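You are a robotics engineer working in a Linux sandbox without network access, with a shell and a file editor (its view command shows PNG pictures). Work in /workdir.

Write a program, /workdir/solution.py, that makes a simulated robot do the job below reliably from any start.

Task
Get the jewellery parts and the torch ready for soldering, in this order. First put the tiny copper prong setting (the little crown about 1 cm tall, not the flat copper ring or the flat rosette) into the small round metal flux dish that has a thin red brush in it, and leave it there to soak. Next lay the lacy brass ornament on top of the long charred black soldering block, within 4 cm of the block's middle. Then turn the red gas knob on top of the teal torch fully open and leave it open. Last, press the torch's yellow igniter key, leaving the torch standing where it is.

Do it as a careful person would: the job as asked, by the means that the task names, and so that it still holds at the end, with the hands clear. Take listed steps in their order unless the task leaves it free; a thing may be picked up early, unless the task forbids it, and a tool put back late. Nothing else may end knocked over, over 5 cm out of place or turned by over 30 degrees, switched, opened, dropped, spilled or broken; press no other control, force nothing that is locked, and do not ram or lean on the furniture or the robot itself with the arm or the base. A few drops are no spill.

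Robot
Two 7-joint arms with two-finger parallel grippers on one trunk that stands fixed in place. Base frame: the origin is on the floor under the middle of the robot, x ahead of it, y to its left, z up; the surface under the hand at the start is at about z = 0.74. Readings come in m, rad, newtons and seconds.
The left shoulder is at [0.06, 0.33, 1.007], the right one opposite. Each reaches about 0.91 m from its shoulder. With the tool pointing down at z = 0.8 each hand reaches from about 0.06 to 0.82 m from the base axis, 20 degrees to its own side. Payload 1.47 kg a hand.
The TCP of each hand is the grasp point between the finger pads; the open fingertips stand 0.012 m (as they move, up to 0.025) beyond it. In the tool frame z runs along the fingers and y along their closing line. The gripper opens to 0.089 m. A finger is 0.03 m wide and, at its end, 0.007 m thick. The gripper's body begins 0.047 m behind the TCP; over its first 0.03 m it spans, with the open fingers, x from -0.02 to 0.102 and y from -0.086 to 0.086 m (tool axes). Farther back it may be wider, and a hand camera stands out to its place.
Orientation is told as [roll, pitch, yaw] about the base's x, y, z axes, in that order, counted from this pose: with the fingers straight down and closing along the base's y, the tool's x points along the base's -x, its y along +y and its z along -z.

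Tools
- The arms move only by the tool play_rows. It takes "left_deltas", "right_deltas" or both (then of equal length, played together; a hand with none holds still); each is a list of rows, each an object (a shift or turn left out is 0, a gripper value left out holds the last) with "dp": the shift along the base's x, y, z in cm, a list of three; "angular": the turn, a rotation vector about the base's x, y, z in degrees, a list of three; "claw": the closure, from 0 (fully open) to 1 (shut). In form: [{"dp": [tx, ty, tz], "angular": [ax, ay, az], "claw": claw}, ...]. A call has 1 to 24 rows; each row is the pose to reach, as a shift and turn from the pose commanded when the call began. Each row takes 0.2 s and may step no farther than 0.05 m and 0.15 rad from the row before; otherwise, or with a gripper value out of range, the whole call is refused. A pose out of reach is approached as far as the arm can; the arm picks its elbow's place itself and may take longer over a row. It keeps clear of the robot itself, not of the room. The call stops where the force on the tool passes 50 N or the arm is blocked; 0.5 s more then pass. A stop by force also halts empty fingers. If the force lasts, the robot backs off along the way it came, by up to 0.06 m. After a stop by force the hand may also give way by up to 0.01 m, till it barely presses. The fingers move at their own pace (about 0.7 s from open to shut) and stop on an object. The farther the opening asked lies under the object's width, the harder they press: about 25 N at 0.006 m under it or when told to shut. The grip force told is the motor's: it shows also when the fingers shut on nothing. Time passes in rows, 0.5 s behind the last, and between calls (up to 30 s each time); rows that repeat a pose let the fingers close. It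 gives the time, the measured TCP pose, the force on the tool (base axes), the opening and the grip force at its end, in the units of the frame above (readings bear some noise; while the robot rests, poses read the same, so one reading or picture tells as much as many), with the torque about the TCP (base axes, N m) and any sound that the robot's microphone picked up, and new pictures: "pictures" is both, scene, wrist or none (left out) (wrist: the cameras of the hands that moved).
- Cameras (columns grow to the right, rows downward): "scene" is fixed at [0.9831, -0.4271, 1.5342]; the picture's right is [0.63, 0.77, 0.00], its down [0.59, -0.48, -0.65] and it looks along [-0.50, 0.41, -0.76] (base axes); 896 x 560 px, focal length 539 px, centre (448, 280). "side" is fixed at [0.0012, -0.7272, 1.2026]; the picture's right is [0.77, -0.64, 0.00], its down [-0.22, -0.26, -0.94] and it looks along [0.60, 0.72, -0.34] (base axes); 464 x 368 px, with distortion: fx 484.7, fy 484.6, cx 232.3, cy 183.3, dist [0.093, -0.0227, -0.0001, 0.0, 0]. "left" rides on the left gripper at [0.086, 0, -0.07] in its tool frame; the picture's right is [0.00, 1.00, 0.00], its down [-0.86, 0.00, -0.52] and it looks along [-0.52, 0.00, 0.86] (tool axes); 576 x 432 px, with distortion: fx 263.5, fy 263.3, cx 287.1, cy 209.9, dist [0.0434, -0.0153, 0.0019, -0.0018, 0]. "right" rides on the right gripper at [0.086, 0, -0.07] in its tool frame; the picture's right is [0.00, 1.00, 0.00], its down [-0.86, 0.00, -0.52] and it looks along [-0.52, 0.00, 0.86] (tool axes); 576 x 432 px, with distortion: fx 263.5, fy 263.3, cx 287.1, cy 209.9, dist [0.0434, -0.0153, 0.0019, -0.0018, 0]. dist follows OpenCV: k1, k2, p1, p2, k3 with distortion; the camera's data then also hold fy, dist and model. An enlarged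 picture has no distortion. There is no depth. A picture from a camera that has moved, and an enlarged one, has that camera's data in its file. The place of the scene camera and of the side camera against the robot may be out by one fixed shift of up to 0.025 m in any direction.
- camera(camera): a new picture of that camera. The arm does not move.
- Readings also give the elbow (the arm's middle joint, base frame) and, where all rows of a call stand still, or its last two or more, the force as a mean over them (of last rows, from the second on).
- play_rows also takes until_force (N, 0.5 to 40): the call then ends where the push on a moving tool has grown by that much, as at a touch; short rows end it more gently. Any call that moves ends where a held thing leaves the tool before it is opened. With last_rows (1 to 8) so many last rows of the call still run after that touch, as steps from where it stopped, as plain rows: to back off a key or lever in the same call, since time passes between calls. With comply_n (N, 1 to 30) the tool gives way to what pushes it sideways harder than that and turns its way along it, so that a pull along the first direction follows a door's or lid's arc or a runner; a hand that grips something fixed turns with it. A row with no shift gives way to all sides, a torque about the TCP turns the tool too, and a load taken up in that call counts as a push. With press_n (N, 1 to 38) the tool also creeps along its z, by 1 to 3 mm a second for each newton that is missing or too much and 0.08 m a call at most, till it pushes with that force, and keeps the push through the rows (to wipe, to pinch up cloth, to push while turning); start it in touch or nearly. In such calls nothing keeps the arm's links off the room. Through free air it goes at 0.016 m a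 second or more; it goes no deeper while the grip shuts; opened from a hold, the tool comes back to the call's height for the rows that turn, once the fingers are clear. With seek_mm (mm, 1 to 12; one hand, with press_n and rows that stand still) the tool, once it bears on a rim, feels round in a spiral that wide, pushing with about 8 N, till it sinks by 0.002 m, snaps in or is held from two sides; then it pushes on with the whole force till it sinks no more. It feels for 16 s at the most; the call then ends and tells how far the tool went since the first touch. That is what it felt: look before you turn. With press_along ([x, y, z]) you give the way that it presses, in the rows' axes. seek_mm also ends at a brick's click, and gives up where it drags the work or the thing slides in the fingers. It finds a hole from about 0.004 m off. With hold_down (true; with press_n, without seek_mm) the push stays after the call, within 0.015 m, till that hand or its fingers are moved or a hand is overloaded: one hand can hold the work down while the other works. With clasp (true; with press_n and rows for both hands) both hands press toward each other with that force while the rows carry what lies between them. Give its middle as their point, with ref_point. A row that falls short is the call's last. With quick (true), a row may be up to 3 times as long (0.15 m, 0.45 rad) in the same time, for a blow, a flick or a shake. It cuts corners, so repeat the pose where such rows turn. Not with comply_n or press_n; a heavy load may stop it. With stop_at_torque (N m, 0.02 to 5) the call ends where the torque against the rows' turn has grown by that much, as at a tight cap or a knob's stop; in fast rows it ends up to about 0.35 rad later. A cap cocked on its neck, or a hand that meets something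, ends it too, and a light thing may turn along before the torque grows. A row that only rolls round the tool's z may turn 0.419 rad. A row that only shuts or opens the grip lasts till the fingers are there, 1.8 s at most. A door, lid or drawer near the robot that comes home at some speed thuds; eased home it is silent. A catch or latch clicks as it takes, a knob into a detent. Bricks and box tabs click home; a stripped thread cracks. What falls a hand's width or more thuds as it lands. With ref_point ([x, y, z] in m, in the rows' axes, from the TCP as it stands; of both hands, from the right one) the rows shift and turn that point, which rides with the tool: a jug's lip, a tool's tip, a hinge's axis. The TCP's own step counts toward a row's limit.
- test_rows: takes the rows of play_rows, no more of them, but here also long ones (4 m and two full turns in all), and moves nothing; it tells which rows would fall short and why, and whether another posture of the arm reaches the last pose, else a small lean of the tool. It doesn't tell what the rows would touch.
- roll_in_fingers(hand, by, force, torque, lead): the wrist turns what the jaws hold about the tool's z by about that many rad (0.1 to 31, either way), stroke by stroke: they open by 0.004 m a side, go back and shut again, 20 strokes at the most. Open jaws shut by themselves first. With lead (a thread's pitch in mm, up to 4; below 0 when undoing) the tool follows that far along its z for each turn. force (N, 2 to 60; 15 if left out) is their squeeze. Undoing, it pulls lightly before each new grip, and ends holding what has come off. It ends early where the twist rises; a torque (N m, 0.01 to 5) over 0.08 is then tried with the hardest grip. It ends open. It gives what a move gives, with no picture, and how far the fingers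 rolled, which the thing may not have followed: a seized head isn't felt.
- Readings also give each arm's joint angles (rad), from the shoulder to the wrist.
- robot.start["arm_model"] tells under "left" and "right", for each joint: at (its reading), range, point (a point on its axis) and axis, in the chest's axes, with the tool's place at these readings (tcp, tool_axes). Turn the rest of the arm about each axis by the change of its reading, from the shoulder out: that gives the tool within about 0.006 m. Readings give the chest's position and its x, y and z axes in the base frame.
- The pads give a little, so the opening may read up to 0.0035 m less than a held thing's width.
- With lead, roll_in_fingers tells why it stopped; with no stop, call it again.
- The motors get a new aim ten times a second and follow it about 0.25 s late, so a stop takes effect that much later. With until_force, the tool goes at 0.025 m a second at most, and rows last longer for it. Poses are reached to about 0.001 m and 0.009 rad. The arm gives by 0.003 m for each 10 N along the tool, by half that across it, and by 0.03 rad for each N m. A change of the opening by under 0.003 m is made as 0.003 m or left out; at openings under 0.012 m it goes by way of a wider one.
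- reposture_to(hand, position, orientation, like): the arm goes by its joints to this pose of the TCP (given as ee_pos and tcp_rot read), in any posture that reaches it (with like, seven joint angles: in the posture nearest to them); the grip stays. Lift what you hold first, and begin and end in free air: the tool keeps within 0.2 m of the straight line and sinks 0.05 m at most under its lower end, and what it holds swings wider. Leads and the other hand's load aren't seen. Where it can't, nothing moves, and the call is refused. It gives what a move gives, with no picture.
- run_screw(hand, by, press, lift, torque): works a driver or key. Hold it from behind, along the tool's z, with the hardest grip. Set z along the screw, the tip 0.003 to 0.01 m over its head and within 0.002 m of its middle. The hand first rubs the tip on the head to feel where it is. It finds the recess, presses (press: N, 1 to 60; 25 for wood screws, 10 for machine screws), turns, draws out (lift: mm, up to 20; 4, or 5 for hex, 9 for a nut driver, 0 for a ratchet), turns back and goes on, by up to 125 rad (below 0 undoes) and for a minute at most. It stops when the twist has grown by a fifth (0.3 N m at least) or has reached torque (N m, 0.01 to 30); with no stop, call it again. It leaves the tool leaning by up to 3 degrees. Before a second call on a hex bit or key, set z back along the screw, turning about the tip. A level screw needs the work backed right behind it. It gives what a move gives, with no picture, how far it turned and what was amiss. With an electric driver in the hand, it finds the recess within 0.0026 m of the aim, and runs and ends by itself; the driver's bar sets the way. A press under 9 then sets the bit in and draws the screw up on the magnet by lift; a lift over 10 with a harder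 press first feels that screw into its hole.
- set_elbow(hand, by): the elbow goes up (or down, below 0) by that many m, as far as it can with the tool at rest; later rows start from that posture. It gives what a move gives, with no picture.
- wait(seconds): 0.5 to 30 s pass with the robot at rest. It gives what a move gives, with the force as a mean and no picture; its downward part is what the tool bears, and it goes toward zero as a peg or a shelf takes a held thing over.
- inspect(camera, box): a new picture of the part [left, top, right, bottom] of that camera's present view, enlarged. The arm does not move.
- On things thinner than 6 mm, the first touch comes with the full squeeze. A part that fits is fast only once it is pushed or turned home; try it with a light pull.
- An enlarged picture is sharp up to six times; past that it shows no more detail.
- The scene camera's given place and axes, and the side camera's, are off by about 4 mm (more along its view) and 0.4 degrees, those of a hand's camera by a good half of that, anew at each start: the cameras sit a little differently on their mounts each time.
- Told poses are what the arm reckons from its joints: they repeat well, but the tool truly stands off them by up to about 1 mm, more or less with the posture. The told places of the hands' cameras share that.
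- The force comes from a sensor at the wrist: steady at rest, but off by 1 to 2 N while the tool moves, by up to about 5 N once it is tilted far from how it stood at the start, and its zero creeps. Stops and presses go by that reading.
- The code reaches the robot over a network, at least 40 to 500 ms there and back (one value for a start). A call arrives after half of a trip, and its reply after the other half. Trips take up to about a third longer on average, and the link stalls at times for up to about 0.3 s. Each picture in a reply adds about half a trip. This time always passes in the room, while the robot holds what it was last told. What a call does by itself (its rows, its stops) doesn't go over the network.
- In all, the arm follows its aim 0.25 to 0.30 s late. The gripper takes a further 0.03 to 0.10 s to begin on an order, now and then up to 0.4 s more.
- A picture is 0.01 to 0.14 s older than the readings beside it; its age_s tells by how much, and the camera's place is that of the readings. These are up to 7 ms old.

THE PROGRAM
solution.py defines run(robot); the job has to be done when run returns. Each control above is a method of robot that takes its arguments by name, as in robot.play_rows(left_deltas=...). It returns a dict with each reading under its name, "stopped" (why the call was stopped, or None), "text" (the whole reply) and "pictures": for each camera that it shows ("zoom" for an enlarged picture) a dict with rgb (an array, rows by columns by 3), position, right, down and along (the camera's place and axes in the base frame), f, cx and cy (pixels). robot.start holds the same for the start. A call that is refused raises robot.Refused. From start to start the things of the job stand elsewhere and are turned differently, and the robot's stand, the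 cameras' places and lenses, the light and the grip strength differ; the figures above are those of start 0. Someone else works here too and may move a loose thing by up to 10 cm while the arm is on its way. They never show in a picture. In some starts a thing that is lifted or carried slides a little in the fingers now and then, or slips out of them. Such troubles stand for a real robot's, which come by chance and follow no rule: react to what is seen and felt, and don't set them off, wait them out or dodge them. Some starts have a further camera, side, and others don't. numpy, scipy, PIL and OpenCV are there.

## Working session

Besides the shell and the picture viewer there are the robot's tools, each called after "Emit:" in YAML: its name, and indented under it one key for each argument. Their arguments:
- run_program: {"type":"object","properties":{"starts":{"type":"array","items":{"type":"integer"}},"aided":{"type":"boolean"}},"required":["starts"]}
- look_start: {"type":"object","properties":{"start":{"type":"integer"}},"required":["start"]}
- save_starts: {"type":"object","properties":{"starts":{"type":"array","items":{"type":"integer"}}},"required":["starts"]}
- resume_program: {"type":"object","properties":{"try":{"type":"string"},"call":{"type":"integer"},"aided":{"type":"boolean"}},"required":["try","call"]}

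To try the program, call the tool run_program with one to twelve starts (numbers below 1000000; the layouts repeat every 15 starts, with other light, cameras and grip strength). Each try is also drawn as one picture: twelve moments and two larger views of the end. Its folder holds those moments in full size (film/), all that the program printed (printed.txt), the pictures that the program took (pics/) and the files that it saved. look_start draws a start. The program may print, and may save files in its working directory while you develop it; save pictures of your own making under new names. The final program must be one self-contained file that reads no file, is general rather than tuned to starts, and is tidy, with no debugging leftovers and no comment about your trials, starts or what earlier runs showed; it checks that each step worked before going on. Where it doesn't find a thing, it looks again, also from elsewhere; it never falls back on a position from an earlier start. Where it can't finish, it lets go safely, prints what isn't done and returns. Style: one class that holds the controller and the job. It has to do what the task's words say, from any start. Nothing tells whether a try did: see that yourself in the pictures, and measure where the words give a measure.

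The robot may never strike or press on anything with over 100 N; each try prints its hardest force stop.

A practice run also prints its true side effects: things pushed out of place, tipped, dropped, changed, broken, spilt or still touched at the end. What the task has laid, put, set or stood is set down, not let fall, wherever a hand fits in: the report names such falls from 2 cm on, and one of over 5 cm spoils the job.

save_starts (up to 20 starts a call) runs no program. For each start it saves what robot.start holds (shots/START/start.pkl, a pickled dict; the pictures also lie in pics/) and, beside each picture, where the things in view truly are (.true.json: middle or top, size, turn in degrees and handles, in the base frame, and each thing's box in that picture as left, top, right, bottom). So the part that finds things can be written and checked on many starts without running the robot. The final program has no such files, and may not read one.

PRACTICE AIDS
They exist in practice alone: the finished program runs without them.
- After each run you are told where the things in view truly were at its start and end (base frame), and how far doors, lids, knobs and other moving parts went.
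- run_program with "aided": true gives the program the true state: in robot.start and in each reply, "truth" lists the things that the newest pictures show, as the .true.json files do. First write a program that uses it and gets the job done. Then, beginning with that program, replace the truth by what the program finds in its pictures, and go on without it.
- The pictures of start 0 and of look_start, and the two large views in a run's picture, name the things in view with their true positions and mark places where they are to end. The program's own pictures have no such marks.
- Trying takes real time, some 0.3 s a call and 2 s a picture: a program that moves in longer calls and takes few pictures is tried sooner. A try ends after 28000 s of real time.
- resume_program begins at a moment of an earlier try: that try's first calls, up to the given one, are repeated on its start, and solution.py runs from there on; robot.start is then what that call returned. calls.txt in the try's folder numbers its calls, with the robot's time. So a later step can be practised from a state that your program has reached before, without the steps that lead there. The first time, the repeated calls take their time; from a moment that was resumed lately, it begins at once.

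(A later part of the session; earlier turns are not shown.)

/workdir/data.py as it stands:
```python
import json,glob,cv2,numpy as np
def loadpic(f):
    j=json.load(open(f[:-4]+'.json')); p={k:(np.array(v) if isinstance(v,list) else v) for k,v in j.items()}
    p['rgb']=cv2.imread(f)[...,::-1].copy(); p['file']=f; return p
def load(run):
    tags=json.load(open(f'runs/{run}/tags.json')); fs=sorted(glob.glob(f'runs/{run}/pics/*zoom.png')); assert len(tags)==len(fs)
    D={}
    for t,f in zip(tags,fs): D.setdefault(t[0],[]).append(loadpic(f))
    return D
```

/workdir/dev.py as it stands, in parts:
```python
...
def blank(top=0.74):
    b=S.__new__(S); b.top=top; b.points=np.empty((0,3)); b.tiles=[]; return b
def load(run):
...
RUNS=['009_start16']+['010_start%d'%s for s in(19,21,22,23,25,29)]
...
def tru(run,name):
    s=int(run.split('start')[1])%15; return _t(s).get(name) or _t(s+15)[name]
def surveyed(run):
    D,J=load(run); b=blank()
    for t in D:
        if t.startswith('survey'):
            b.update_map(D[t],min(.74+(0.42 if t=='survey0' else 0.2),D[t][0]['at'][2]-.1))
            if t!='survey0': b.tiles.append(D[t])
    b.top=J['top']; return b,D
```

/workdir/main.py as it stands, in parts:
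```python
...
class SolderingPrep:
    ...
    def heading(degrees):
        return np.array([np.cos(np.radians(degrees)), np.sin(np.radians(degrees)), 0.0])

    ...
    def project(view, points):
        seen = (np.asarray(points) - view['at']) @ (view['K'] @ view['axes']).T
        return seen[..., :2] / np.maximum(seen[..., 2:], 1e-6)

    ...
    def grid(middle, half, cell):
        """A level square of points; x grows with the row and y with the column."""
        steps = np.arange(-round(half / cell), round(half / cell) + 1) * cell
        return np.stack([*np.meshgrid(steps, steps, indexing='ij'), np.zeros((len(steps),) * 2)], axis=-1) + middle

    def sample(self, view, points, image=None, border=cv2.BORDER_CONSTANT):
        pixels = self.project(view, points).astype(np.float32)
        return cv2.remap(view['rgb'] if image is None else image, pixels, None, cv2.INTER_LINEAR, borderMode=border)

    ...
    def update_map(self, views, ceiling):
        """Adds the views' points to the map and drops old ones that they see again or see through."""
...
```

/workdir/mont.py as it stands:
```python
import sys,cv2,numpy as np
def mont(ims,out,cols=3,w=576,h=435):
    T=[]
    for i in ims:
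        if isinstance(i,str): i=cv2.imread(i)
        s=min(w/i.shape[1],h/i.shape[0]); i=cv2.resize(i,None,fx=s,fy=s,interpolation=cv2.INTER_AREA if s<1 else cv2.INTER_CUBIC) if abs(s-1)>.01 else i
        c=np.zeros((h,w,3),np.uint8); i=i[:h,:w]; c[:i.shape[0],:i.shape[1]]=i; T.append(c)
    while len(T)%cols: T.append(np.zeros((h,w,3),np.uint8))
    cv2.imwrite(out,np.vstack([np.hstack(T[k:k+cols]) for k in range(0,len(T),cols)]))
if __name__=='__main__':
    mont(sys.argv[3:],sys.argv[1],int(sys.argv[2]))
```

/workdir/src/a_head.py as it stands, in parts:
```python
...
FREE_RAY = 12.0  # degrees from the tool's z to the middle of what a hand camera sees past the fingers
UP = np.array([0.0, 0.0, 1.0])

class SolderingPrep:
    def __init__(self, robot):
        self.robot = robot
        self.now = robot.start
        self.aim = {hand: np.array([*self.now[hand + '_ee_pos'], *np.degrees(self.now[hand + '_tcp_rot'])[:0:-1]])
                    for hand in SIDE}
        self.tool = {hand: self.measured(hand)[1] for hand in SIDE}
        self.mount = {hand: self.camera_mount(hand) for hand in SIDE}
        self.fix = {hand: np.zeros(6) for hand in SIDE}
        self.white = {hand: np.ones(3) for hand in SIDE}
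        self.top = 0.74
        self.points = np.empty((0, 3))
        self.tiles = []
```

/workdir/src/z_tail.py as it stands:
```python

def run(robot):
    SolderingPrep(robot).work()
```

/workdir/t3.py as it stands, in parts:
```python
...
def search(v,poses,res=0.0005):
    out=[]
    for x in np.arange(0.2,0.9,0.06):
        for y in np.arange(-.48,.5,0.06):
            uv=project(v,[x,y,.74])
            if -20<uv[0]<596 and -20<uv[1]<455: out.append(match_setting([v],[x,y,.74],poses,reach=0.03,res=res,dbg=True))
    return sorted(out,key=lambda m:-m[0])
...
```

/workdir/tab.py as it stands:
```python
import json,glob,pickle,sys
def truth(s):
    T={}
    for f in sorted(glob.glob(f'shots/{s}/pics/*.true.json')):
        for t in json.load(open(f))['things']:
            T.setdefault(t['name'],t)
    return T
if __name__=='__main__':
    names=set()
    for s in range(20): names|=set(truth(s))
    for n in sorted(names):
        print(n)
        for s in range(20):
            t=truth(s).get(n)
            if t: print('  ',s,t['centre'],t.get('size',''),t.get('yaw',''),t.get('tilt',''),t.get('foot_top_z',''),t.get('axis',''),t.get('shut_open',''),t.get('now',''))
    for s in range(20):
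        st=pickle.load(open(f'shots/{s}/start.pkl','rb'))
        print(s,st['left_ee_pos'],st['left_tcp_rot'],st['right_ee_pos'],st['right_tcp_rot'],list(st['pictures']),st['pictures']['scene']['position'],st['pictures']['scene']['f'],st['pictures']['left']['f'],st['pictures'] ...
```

View /workdir/v/a.png

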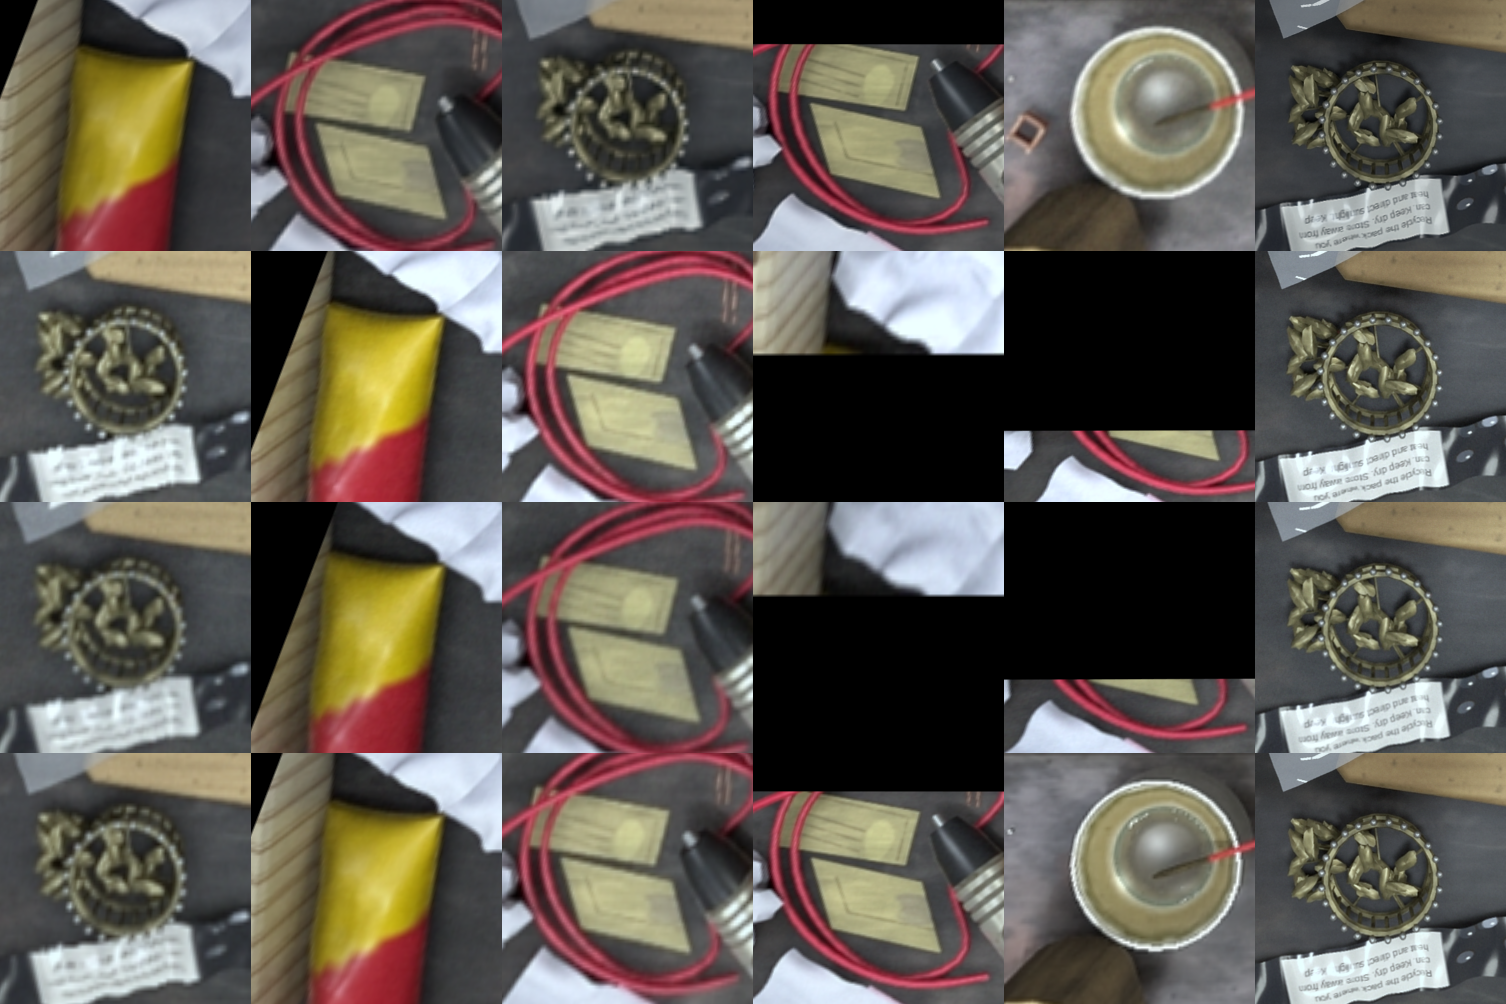

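```bash
cd /workdir && cat > src/d_find.py <<'E'
    # ---------------------------------------------------------------- finding
    # A finder takes views, a point and how far round it to search. It returns its finds, the best first:
    # dicts with score, at (the middle of the thing's underside) and, where it has one, yaw.

    @staticmethod
    def tones(rgb):
        """Lightness, redness and yellowness, each on a log scale."""
        red, green, blue = np.moveaxis(np.log(rgb.astype(np.float32) + 15), -1, 0)
        return (red + green + blue) / 3, red - green, green - blue

    def olive(self, rgb):
        _, red, yellow = self.tones(rgb)
        return np.clip(np.minimum(yellow, 1 - yellow) - 2 * np.maximum(np.maximum(red - 0.03, -red), 0), 0, 0.3) / 0.3

    @staticmethod
    def blur(image, spread, cell):
        return cv2.GaussianBlur(image, (0, 0), spread / cell)

    @staticmethod
    def band(image, inner, outer, cell):
        """The image's mean over a ring round each pixel."""
        steps = np.arange(-int(outer / cell) - 1, int(outer / cell) + 2)
        radius = np.hypot(steps[:, None], steps)
        ring = np.clip(np.minimum(radius - inner / cell, outer / cell - radius) + 0.5, 0, 1).astype(np.float32)
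        return cv2.filter2D(image.astype(np.float32), -1, ring / ring.sum())

    def ridge(self, light, radius, cell):
        """How much of a circle round each pixel runs along a thin bright line."""
        thin = self.blur(light, 0.0005, cell) - self.blur(light, 0.002, cell)
        return self.band(np.tanh(thin / 0.05), radius - 0.0006, radius + 0.0006, cell)

    def bearing(self, views, middle, inner, outer, strength):
        """The direction from a point in which a colour lies, and how strongly it shows there."""
        ways = np.array([self.heading(yaw) for yaw in range(0, 360, 3)])
        ring = middle + ways[:, None] * np.linspace(inner, outer, 12)[:, None]
        shows = np.mean([strength(self.sample(view, ring)).mean(axis=1) for view in views], axis=0)
        x, y, _ = (shows * (ways @ ways[ndimage.gaussian_filter1d(shows, 4, mode='wrap').argmax()] > 0.5)) @ ways
        return np.degrees(np.arctan2(y, x)), shows.max()

    def levels(self, views, near, reach, span):
        """The heights at which to try a thing's underside; one view can only confirm a known height."""
        if len(views) == 1:
            return [near[2]]
        return self.top + (np.arange(0, span, 0.009) if reach > 0.05 else np.arange(-0.004, span, 0.002))

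    def best_places(self, views, near, reach, rise, span, rate, least):
        """Rates the views as flattened onto levels that lie rise over the underside, and returns the peaks."""
        cell = 0.001 if reach > 0.05 else 0.0005
        plane, levels, scores = self.grid([*near[:2], rise], reach + 0.04, cell), self.levels(views, near, reach, span), []
        for level in levels:
            total, count = 0, 0
            for view in views:
                seen = self.sample(view, plane + level * UP, np.ones(view['rgb'].shape[:2], np.float32))
                flat = self.sample(view, plane + level * UP, border=cv2.BORDER_REPLICATE)
                total, count = total + seen * rate(flat, cell), count + seen
            scores.append(total / np.maximum(count, min(2, len(views))))
        best = np.max(scores, axis=0)
        peaks = (best > least) & (best == ndimage.maximum_filter(best, int(0.05 / cell)))
        peaks &= np.abs(plane - near)[..., :2].max(axis=2) <= reach
        finds = [{'score': score, 'at': np.array([*at[:2], levels[level]])}
                 for score, at, level in zip(best[peaks], plane[peaks], np.argmax(scores, axis=0)[peaks])]
        return sorted(finds, key=lambda find: -find['score'])

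    def find_dish(self, views, near, reach):
        """A bright rim round an olive lining, with a red brush across it."""
        def rate(flat, cell):
            olive, (light, red, _) = self.olive(flat), self.tones(flat)
            lining = self.band(olive, 0.022, 0.029, cell) - self.band(olive, 0.034, 0.039, cell)
            brush = np.clip(self.band(red > 0.3, 0.02, 0.04, cell) / 0.005, 0, 1)
            return np.clip(lining / 0.6, 0, 1) * (0.8 + 0.2 * brush) * self.ridge(light, 0.0323, cell)

        return self.best_places(views, near, reach, 0.03, 0.012, rate, 0.35)

    def find_ornament(self, views, near, reach):
        """A thin olive ring filled with fretwork; its yaw points to the leaves that stand out from it."""
        def rate(flat, cell):
            olive, light = self.olive(flat), self.tones(flat)[0]
            fret = np.minimum(np.abs(self.blur(light, 0.0008, cell) - self.blur(light, 0.003, cell)), 0.1)
            lacy = np.clip(self.band(fret * olive, -1, 0.02, cell) / 0.02, 0, 1)
            return lacy * self.ridge(light + olive / 3, 0.0222, cell)

        finds = self.best_places(views, near, reach, 0.016, 0.042, rate, 0.45)
        for find in finds:
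            find['yaw'], _ = self.bearing(views, find['at'] + 0.008 * UP, 0.029, 0.038, self.olive)
        return finds

    def find_torch(self, views, near, reach):
        """A red disc high up with a yellow key beside it; yaw points to the key, open is the knob's angle."""
        def rate(flat, cell):
            red = np.clip((self.tones(flat)[1] - 0.3) / 0.3, 0, 1)
            return self.band(red, -1, 0.011, cell) - 1.5 * self.band(red, 0.0115, 0.016, cell)

        def yellow(rgb):
            return np.clip((self.tones(rgb)[2] - 0.75) / 0.25, 0, 1)

        finds = self.best_places(views, near, reach, KNOB_HEIGHT, 0.012, rate, 0.5)
        for find in finds:
            knob = find['at'] + KNOB_HEIGHT * UP
            find['yaw'], find['key'] = self.bearing(views, knob - 0.03 * UP, 0.022, 0.034, yellow)
            face, grain = self.grid(knob + 0.005 * UP, 0.007, 0.00025), 0
            for view in views:
                along_x, along_y = np.gradient(self.blur(self.tones(self.sample(view, face))[0], 1, 1))
                grain += ((along_x + 1j * along_y)[np.linalg.norm(face - knob, axis=2) < 0.0086] ** 2).sum()
            find['open'] = (np.degrees(np.angle(grain)) / 2 + 90 - find['yaw'] + 30) % 180 - 30
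        return [find for find in finds if find['key'] > 0.15]

    def height_map(self, middle, half, cell):
        """The mean height of the map's points in each cell of grid(middle, half, cell); NaN where there are none."""
        edges = (np.arange(-round(half / cell), round(half / cell) + 2) - 0.5) * cell
        x, y, z = (self.points - [*middle[:2], 0]).T
        count, total = (np.histogram2d(x, y, edges, weights=weights)[0] for weights in (None, z))
        return np.where(count > 0, total / np.maximum(count, 1), np.nan)

    def find_block(self, views, near, reach):
        """A long, dark, flat bar that stands clear of what is round it."""
        cell, length, width = 0.004, 0.35, 0.06
        plane = self.grid(near, reach + 0.22, cell)
        plane[..., 2] = self.height_map(near, reach + 0.22, cell)
        known = np.isfinite(plane[..., 2])
        raised = np.abs(plane[..., 2] - self.top - 0.034) < 0.009
        vote = np.where(known, 2.0 * raised - 1, 0).astype(np.float32)
        offsets, best = self.grid([0, 0, 0], 0.21, cell), (0.5,)
        for yaw in range(0, 180, 3):
            along, across = np.abs(offsets @ self.heading(yaw)), np.abs(offsets @ self.heading(yaw + 90))
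            inside = (along < length / 2) & (across < width / 2)
            around = (along < length / 2 + 0.025) & (across < width / 2 + 0.025) & ~inside
            scores = cv2.filter2D(vote, -1, (0.6 * inside / inside.sum() - 0.4 * around / around.sum()).astype(np.float32))
            if scores.max() > best[0]:
                best = (scores.max(), yaw, plane.reshape(-1, 3)[scores.argmax(), :2])
        if len(best) == 1:
            return []
        score, yaw, middle = best
        ways = np.array([self.heading(yaw)[:2], self.heading(yaw + 90)[:2]])
        face = plane[raised & (np.abs((plane[..., :2] - middle) @ ways.T) < [length / 2 + 0.02, width / 2 + 0.015]).all(axis=2)]
        ways = np.linalg.svd(face[:, :2] - face[:, :2].mean(axis=0), full_matrices=False)[2]
        at = np.array([*np.percentile(face[:, :2] @ ways.T, [2, 98], axis=0).mean(axis=0) @ ways, np.median(face[:, 2])])
        if np.median(self.sample(views[0], self.grid(at, 0.02, 0.001))) > 1.3 * np.median(views[0]['rgb']):
            return []
        return [{'score': score, 'at': at, 'yaw': np.degrees(np.arctan2(ways[0, 1], ways[0, 0]))}]

    def draw_setting(self, turn, ray, cell, size):
        """How the setting, a square basket with four prongs, looks along a ray when flattened onto its mid-level."""
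        def corner(number, height):
            return [0.005 * (1, -1, -1, 1)[number % 4], 0.005 * (1, 1, -1, -1)[number % 4], height - 0.0045]

        def copper(light):
            return 1.18 * light, 0.91 * light, 0.775 * light

        parts = []
        for k in range(4):
            parts += [([corner(k, 0.0005), corner(k + 1, 0.0005), corner(k + 1, 0.0062), corner(k, 0.0062)], (52, 22, 22), 0),
                      ([corner(k, 0.0005), corner(k + 1, 0.0005)], copper(100), 0.00046),
                      ([corner(k, 0.0062), corner(k + 1, 0.0062)], copper(205), 0.00046),
                      ([corner(k, 0), corner(k, 0.0085)], copper(100), 0.0005),
                      ([corner(k, 0.009)] * 2, copper(215), 0.0007)]
        parts = sorted(((turn.apply(points), colour, radius) for points, colour, radius in parts),
                       key=lambda part: 3 * part[2] - part[0].mean(axis=0) @ ray)
        flat = Rotation.from_euler('z', turn.as_euler('xyz')[2])
        shadow = flat.apply([corner(k, 0) for k in range(4)]) * [1.2, 1.2, 1]
        canvas = np.full((3 * size, 3 * size, 3), (100, 95, 95), np.uint8)
        for points, colour, radius in [(shadow, (60, 57, 57), 0)] + parts:
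            points = points[:, :2] - points[:, 2:] * ray[:2] / ray[2]
            pixels = np.round(16 * (points[:, ::-1] * 3 / cell + (3 * size - 1) / 2)).astype(np.int32)
            if radius:
                cv2.line(canvas, tuple(pixels[0]), tuple(pixels[1]), colour, max(1, round(6 * radius / cell)), cv2.LINE_8, 4)
            else:
                cv2.fillConvexPoly(canvas, pixels, colour, cv2.LINE_8, 4)
        return cv2.resize(canvas, (size, size), interpolation=cv2.INTER_AREA)

    def match_setting(self, views, near, reach, levels, postures, cell):
        """The place and posture (tilt, yaw) near the point at which drawings of the setting fit the views best."""
        def detail(rgb):
            light, red, yellow = self.tones(rgb)
            both = np.dstack([light, 2 * red + yellow])
            return both - self.blur(both, 0.003, cell)

        margin = round(0.0088 / cell)
        plane = self.grid([*near[:2], 0.0048], margin * cell + reach, cell)
        flats = [[detail(self.sample(view, plane + level * UP, border=cv2.BORDER_REPLICATE)) for view in views]
                 for level in levels]
        best = {'score': -1}
        for tilt, yaw in postures:
            turn, drawings = Rotation.from_euler('xz', [tilt, yaw], degrees=True), []
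            for view in views:
                distance = np.linalg.norm(near - view['at'])
                drawing = self.draw_setting(turn, (near - view['at']) / distance, cell, 2 * margin + 1)
                drawings.append(detail(self.blur(drawing, max(cell / 2, 0.7 * distance / view['K'][0, 0]), cell)))
            for level, layer in zip(levels, flats):
                scores = np.mean([cv2.matchTemplate(*pair, cv2.TM_CCOEFF_NORMED) for pair in zip(layer, drawings)], axis=0)
                row, column = np.unravel_index(scores.argmax(), scores.shape)
                if scores[row, column] > best['score']:
                    at = np.array([*plane[row + margin, column + margin, :2], level])
                    best = {'score': scores[row, column], 'at': at, 'tilt': tilt, 'yaw': yaw}
        return best

    def find_setting(self, views, near, reach):
        """The copper basket, standing or, once it has slipped from the fingers, lying any way."""
        postures = [(0, yaw) for yaw in range(0, 90, 10)]
        if self.tumbled:
            postures += [(90, yaw) for yaw in range(0, 360, 15)] + [(180, yaw) for yaw in range(0, 90, 15)]
        if reach > 0.05:
            patches = self.grid([*near[:2], self.top], reach - 0.03, 0.06).reshape(-1, 3)
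            size = views[0]['rgb'].shape[1::-1]
            patches = patches[(np.abs(self.project(views[0], patches) / size - 0.5) < 0.56).all(axis=1)]
            finds = [self.match_setting(views[:1], patch, 0.03, [self.top], postures, 0.0005) for patch in patches]
            finds = sorted(finds, key=lambda find: -find['score'])[:4]
        else:
            finds = [self.match_setting(views, near, reach, self.levels(views, near, reach, 0.04)[::2], postures, 0.0005)]
        for k, find in enumerate(finds):
            levels = self.levels(views, find['at'], 0, 0.04)
            if reach <= 0.05:
                levels = [level for level in levels if abs(level - find['at'][2]) < 0.005]
            postures = [(find['tilt'], find['yaw'] + turn) for turn in (-6, -3, 0, 3, 6)]
            finds[k] = self.match_setting(views, find['at'], 0.02 if reach > 0.05 else 0.003, levels, postures, 0.0003 + 0.0002 * (reach > 0.05))
        return sorted((find for find in finds if find['score'] > 0.0), key=lambda find: -find['score'])

E
sed -i 's/^UP = np.array(\[0.0, 0.0, 1.0\])/UP = np.array([0.0, 0.0, 1.0])\nKNOB_HEIGHT = 0.161  # of the middle of the gas knob over the foot of the torch/; s/^        self.tiles = \[\]/        self.tiles = []\n        self.tumbled = False/' src/a_head.py
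sed -i 's/b.tiles=\[\]; return b/b.tiles=[]; b.tumbled=False; return b/' dev.py
cat > t5.py <<'E'
from dev import *
for r in RUNS:
    b,D=surveyed(r); print(r)
    for f,n,tag,off in((b.find_dish,'flux dish','dish',[0,0]),(b.find_ornament,'brass filigree ornament','ornament',[0.001,0.008]),(b.find_torch,'torch gas knob','torch',[0,0]),(b.find_block,'charred soldering block','block',[0,0]),(b.find_setting,'copper prong setting','setting',[0,0])):
        if len(sys.argv)>1 and tag not in sys.argv: continue
        tr=tru(r,n); c=np.array(tr['centre']); c[2]=0.774 if tag=='block' else 0.74; c[:2]+=off
        good=[];bad=[]; t0=time.time()
        for V in b.tiles+([D['survey0']] if tag=='torch' else []):
            for x in f(V,V[0]['aimed']+[0.06,0,0],0.3):
                (good if np.linalg.norm((x['at']-c)[:2])<0.012 else bad).append((round(float(x['score']),2),*np.round((x['at']-c)*1000).astype(int).tolist()))
        s=f'  {tag} {time.time()-t0:.1f}s {good} bad {sorted(bad)[::-1][:1]}'
        for t in(tag,tag+'hover'):
            if t not in D: continue
            if tag=='block': b.update_map(D[t],0.94)
            t0=time.time()
            for x in f(D[t],c,0.03)[:1]: s+=f" | {x['score']:.2f} {np.round((x['at']-c)*1000,1)} {(x.get('yaw',0)-(tr['yaw'] if tag=='setting' else 0)+45)%(90 if tag=='setting' else 360)-45:.0f} {x.get('open',0):.0f} {x.get('key',0):.2f} {time.time()-t0:.1f}s"
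        print(s,flush=True)
E
timeout 560 python3 t5.py | cut -c1-250
```

```text
009_start16
  dish 3.1s [(0.77, -1, 1, 1)] bad [] | 0.98 [-0.5 -0.5  1.2] 0 0 0.00 0.6s | 0.98 [ 0. -1.  0.] 0 0 0.00 0.0s
  ornament 5.8s [(0.7, 1, -1, 1), (0.94, 0, -2, 1)] bad [] | 0.95 [ 0.5 -1.5  1.2] 259 0 0.00 1.1s | 0.95 [ 1.5 -1.5  0. ] 259 0 0.00 0.0s
  torch 2.4s [] bad [] | 0.87 [-0.5  1.   3.2] 180 1 0.51 0.4s | 0.77 [0.  1.5 0. ] 180 -0 0.54 0.0s
  block 0.7s [(0.77, 4, 5, -3), (0.77, 4, 5, -3)] bad [(0.73, 9, -24, -3)] | 0.84 [4.7 1.3 0.6] 279 0 0.00 0.1s
  setting 17.4s [(0.81, 1, -1, -1), (0.81, 0, -1, -1), (0.77, 0, 0, -1), (0.77, 0, 0, -1)] bad [(0.5, 138, -66, -3)] | 0.76 [-0.3 -1.   3.2] 1 0 0.00 0.9s | 0.79 [ 1.  -1.5  0. ] 1 0 0.00 0.0s
010_start19
  dish 3.0s [(0.51, 0, 0, 1), (0.93, -2, 1, 1)] bad [] | 0.99 [ 0.   0.  -1.3] 0 0 0.00 0.7s | 0.98 [0.  1.5 0. ] 0 0 0.00 0.0s
  ornament 5.5s [(0.77, 0, -1, 1)] bad [] | 0.94 [ 1.  -0.5 -1.3] 258 0 0.00 1.0s | 0.94 [0.5 1.  0. ] 258 0 0.00 0.0s
  torch 2.2s [(0.57, 0, 1, 1)] bad [] | 0.86 [-0.5  0.5  2.7] 180 1 0.53 0.4s | 0.79 [-0.5  0.5  0. ] 185 -5 0.58 0.0s
  block 0.7s [(0.81, 6, -2, -2), (0.81, 6, -2, -2)] bad [(0.77, 10, -26, -2)] | 0.87 [ 5.3 -1.7  0.3] 279 0 0.00 0.1s
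  setting 16.7s [(0.82, 1, 0, 1), (0.86, -1, 0, -1)] bad [(0.42, 27, -250, -3)] | 0.79 [ 0.  -0.5  0.7] 0 0 0.00 0.8s | 0.78 [0.3 0.5 0. ] 0 0 0.00 0.0s
010_start21
  dish 2.8s [(0.35, 2, 2, -3), (0.91, -2, 0, -3)] bad [] | 0.99 [ 1.   0.  -2.8] 0 0 0.00 0.6s | 0.91 [0. 1. 0.] 0 0 0.00 0.0s
  ornament 5.4s [(0.88, 2, 0, -3)] bad [] | 0.95 [ 2.5 -0.5 -2.8] 258 0 0.00 1.1s | 0.92 [1. 0. 0.] 257 0 0.00 0.0s
  torch 2.3s [(0.51, -3, 1, 6)] bad [] | 0.89 [-1.5 -1.5  1.2] 179 1 0.49 0.4s | 0.80 [-1.  -0.5  0. ] 181 -1 0.50 0.0s
  block 0.8s [(0.82, 6, -3, -2), (0.82, 6, -3, -2)] bad [(0.78, 10, -25, -2)] | 0.83 [ 7.7  0.  -0.7] 280 0 0.00 0.1s
  setting 18.2s [(0.8, 1, 0, 1), (0.5, -1, 0, -3)] bad [(0.45, 181, -75, -3)] | 0.74 [ 1.6 -0.5 -0.8] 1 0 0.00 0.8s | 0.72 [1. 0. 0.] -2 0 0.00 0.0s
010_start22
  dish 3.0s [(0.35, -4, 0, 0), (0.97, -1, 1, 0)] bad [] | 0.99 [-3.5  0.  -0.3] 0 0 0.00 0.6s | 0.98 [-3.  0.  0.] 0 0 0.00 0.0s
  ornament 5.7s [(0.83, -2, 0, 0)] bad [] | 0.95 [-1.5  1.  -2.3] 259 0 0.00 1.1s | 0.96 [-1.5  1.   0. ] 259 0 0.00 0.0s
  torch 2.4s [(0.5, -3, 3, 9), (0.5, -6, -1, 9)] bad [] | 0.88 [-0.5 -0.5  1.7] 179 2 0.50 0.4s | 0.80 [0.5 0.  0. ] 182 -2 0.56 0.0s
  block 0.7s [(0.79, 7, -3, -1), (0.79, 7, -3, -1)] bad [(0.74, 11, -25, -1)] | 0.80 [ 3.9 -2.   0.3] 280 0 0.00 0.1s
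  setting 18.2s [(0.81, -3, -1, 0)] bad [(0.47, 319, 18, -2)] | 0.80 [-2.8 -0.5  1.7] 1 0 0.00 0.9s | 0.79 [-2.  -1.2  0. ] 1 0 0.00 0.0s
010_start23
  dish 3.0s [(0.53, -1, 1, -2), (0.93, 0, 1, -2)] bad [] | 0.99 [-1.   1.  -3.8] 0 0 0.00 0.7s | 0.87 [-2.5  2.   0. ] 0 0 0.00 0.0s
  ornament 5.9s [(0.84, -1, 1, -2)] bad [] | 0.95 [ 0.5  0.5 -3.8] 258 0 0.00 1.2s | 0.85 [-1.5  2.   0. ] 258 0 0.00 0.0s
  torch 2.5s [] bad [] | 0.85 [ 0.  -0.5  0.2] 179 1 0.55 0.4s | 0.82 [ 0.5 -1.5  0. ] 181 -2 0.56 0.0s
  block 0.8s [(0.85, 7, 0, -3), (0.85, 7, 0, -3)] bad [(0.82, 11, -24, -3)] | 0.86 [ 5.3  1.6 -3. ] 280 0 0.00 0.1s
  setting 17.5s [(0.8, 0, 1, -2), (0.8, 0, 1, -2), (0.69, 0, 1, -2), (0.76, 0, 1, 0), (0.78, 2, 0, -4), (0.75, 1, 0, -2), (0.77, 2, 0, -2)] bad [(0.42, 45, 280, -6)] | 0.74 [-0.5  0.5 -1.8] -1 0 0.00 0.9s | 0.80 [-1.5  0.7  0. ] -1 0 0.00 0.0s
010_start25
  dish 3.0s [(0.82, -1, 1, 1)] bad [] | 0.98 [ 0.   2.5 -0.8] 0 0 0.00 0.6s | 0.95 [0.  2.5 0. ] 0 0 0.00 0.0s
  ornament 5.5s [(0.84, 0, 2, 1)] bad [] | 0.96 [ 1.5  2.  -0.8] 258 0 0.00 1.1s | 0.95 [1.5 1.5 0. ] 258 0 0.00 0.0s
  torch 2.3s [(0.5, 2, 1, 1)] bad [] | 0.86 [-1.  -1.   3.2] 179 1 0.51 0.4s | 0.76 [ 0.  -0.5  0. ] 179 0 0.55 0.0s
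  block 0.7s [(0.8, 7, -2, 0), (0.8, 7, -2, 0)] bad [(0.71, 15, -49, 0)] | 0.84 [6.3 1.6 0.1] 280 0 0.00 0.1s
  setting 16.3s [(0.82, 1, 2, -1), (0.77, 1, -1, -1)] bad [(0.45, 320, -70, -3)] | 0.80 [0.2 2.  1.2] 1 0 0.00 0.8s | 0.82 [1.  1.3 0. ] 1 0 0.00 0.0s
010_start29
  dish 2.8s [(0.91, -2, -1, 0), (0.94, -1, 1, 0)] bad [] | 0.99 [-1.5  0.  -1.8] 0 0 0.00 0.6s | 0.97 [-1.5  0.5  0. ] 0 0 0.00 0.0s
  ornament 5.1s [(0.79, -3, 0, 0)] bad [(0.46, -365, 316, 0)] | 0.95 [-0.5  0.  -3.8] 258 0 0.00 1.0s | 0.94 [-1.5  0.   0. ] 258 0 0.00 0.0s
  torch 2.1s [(0.63, -6, -4, 9), (0.53, -2, -1, 0)] bad [] | 0.76 [-1.   1.   4.2] 180 0 0.53 0.4s | 0.77 [0.5 1.  0. ] 183 -3 0.58 0.0s
  block 0.7s [(0.83, 5, 0, -1), (0.83, 5, 0, -1), (0.84, 5, 0, -1), (0.84, 5, 0, -1)] bad [] | 0.85 [ 3.   1.6 -1.4] 279 0 0.00 0.1s
  setting 16.2s [(0.84, -2, -1, -2)] bad [(0.45, 100, -92, -2)] | 0.82 [-2.   0.   0.2] 1 0 0.00 0.9s | 0.86 [-1.5 -0.5  0. ] 1 0 0.00 0.0s
```

```bash
cd /workdir && python3 - <<'E'
from dev import *
ims=[]
for r in RUNS[1:3]:
    b,D=surveyed(r); c=np.array(tru(r,'charred soldering block')['centre']); c[2]=0.774
    for V in (b.tiles[2],D['block']):
        b.update_map(V,0.94); x=b.find_block(V,c,0.03)[0]
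        im=b.sample(V[0],b.grid(c,0.2,0.0005))[...,::-1].copy(); im=np.clip(im*1.6,0,255).astype(np.uint8)
        H=b.height_map(c,0.2,0.004); m=cv2.resize((abs(H-0.774)<0.009).astype(np.uint8),im.shape[:2],interpolation=cv2.INTER_NEAREST)
        cv2.drawContours(im,cv2.findContours(m,cv2.RETR_LIST,cv2.CHAIN_APPROX_NONE)[0],-1,(0,255,255),1)
        p=((x['at']-c)[1::-1]/0.0005+400).astype(int); cv2.circle(im,tuple(p),48,(0,255,0),1); cv2.circle(im,(400,400),3,(0,0,255),-1)
        ims.append(im[200:600])
mont(ims,'v/a.png',2,801,400)
E
```

```text
(no output)
```

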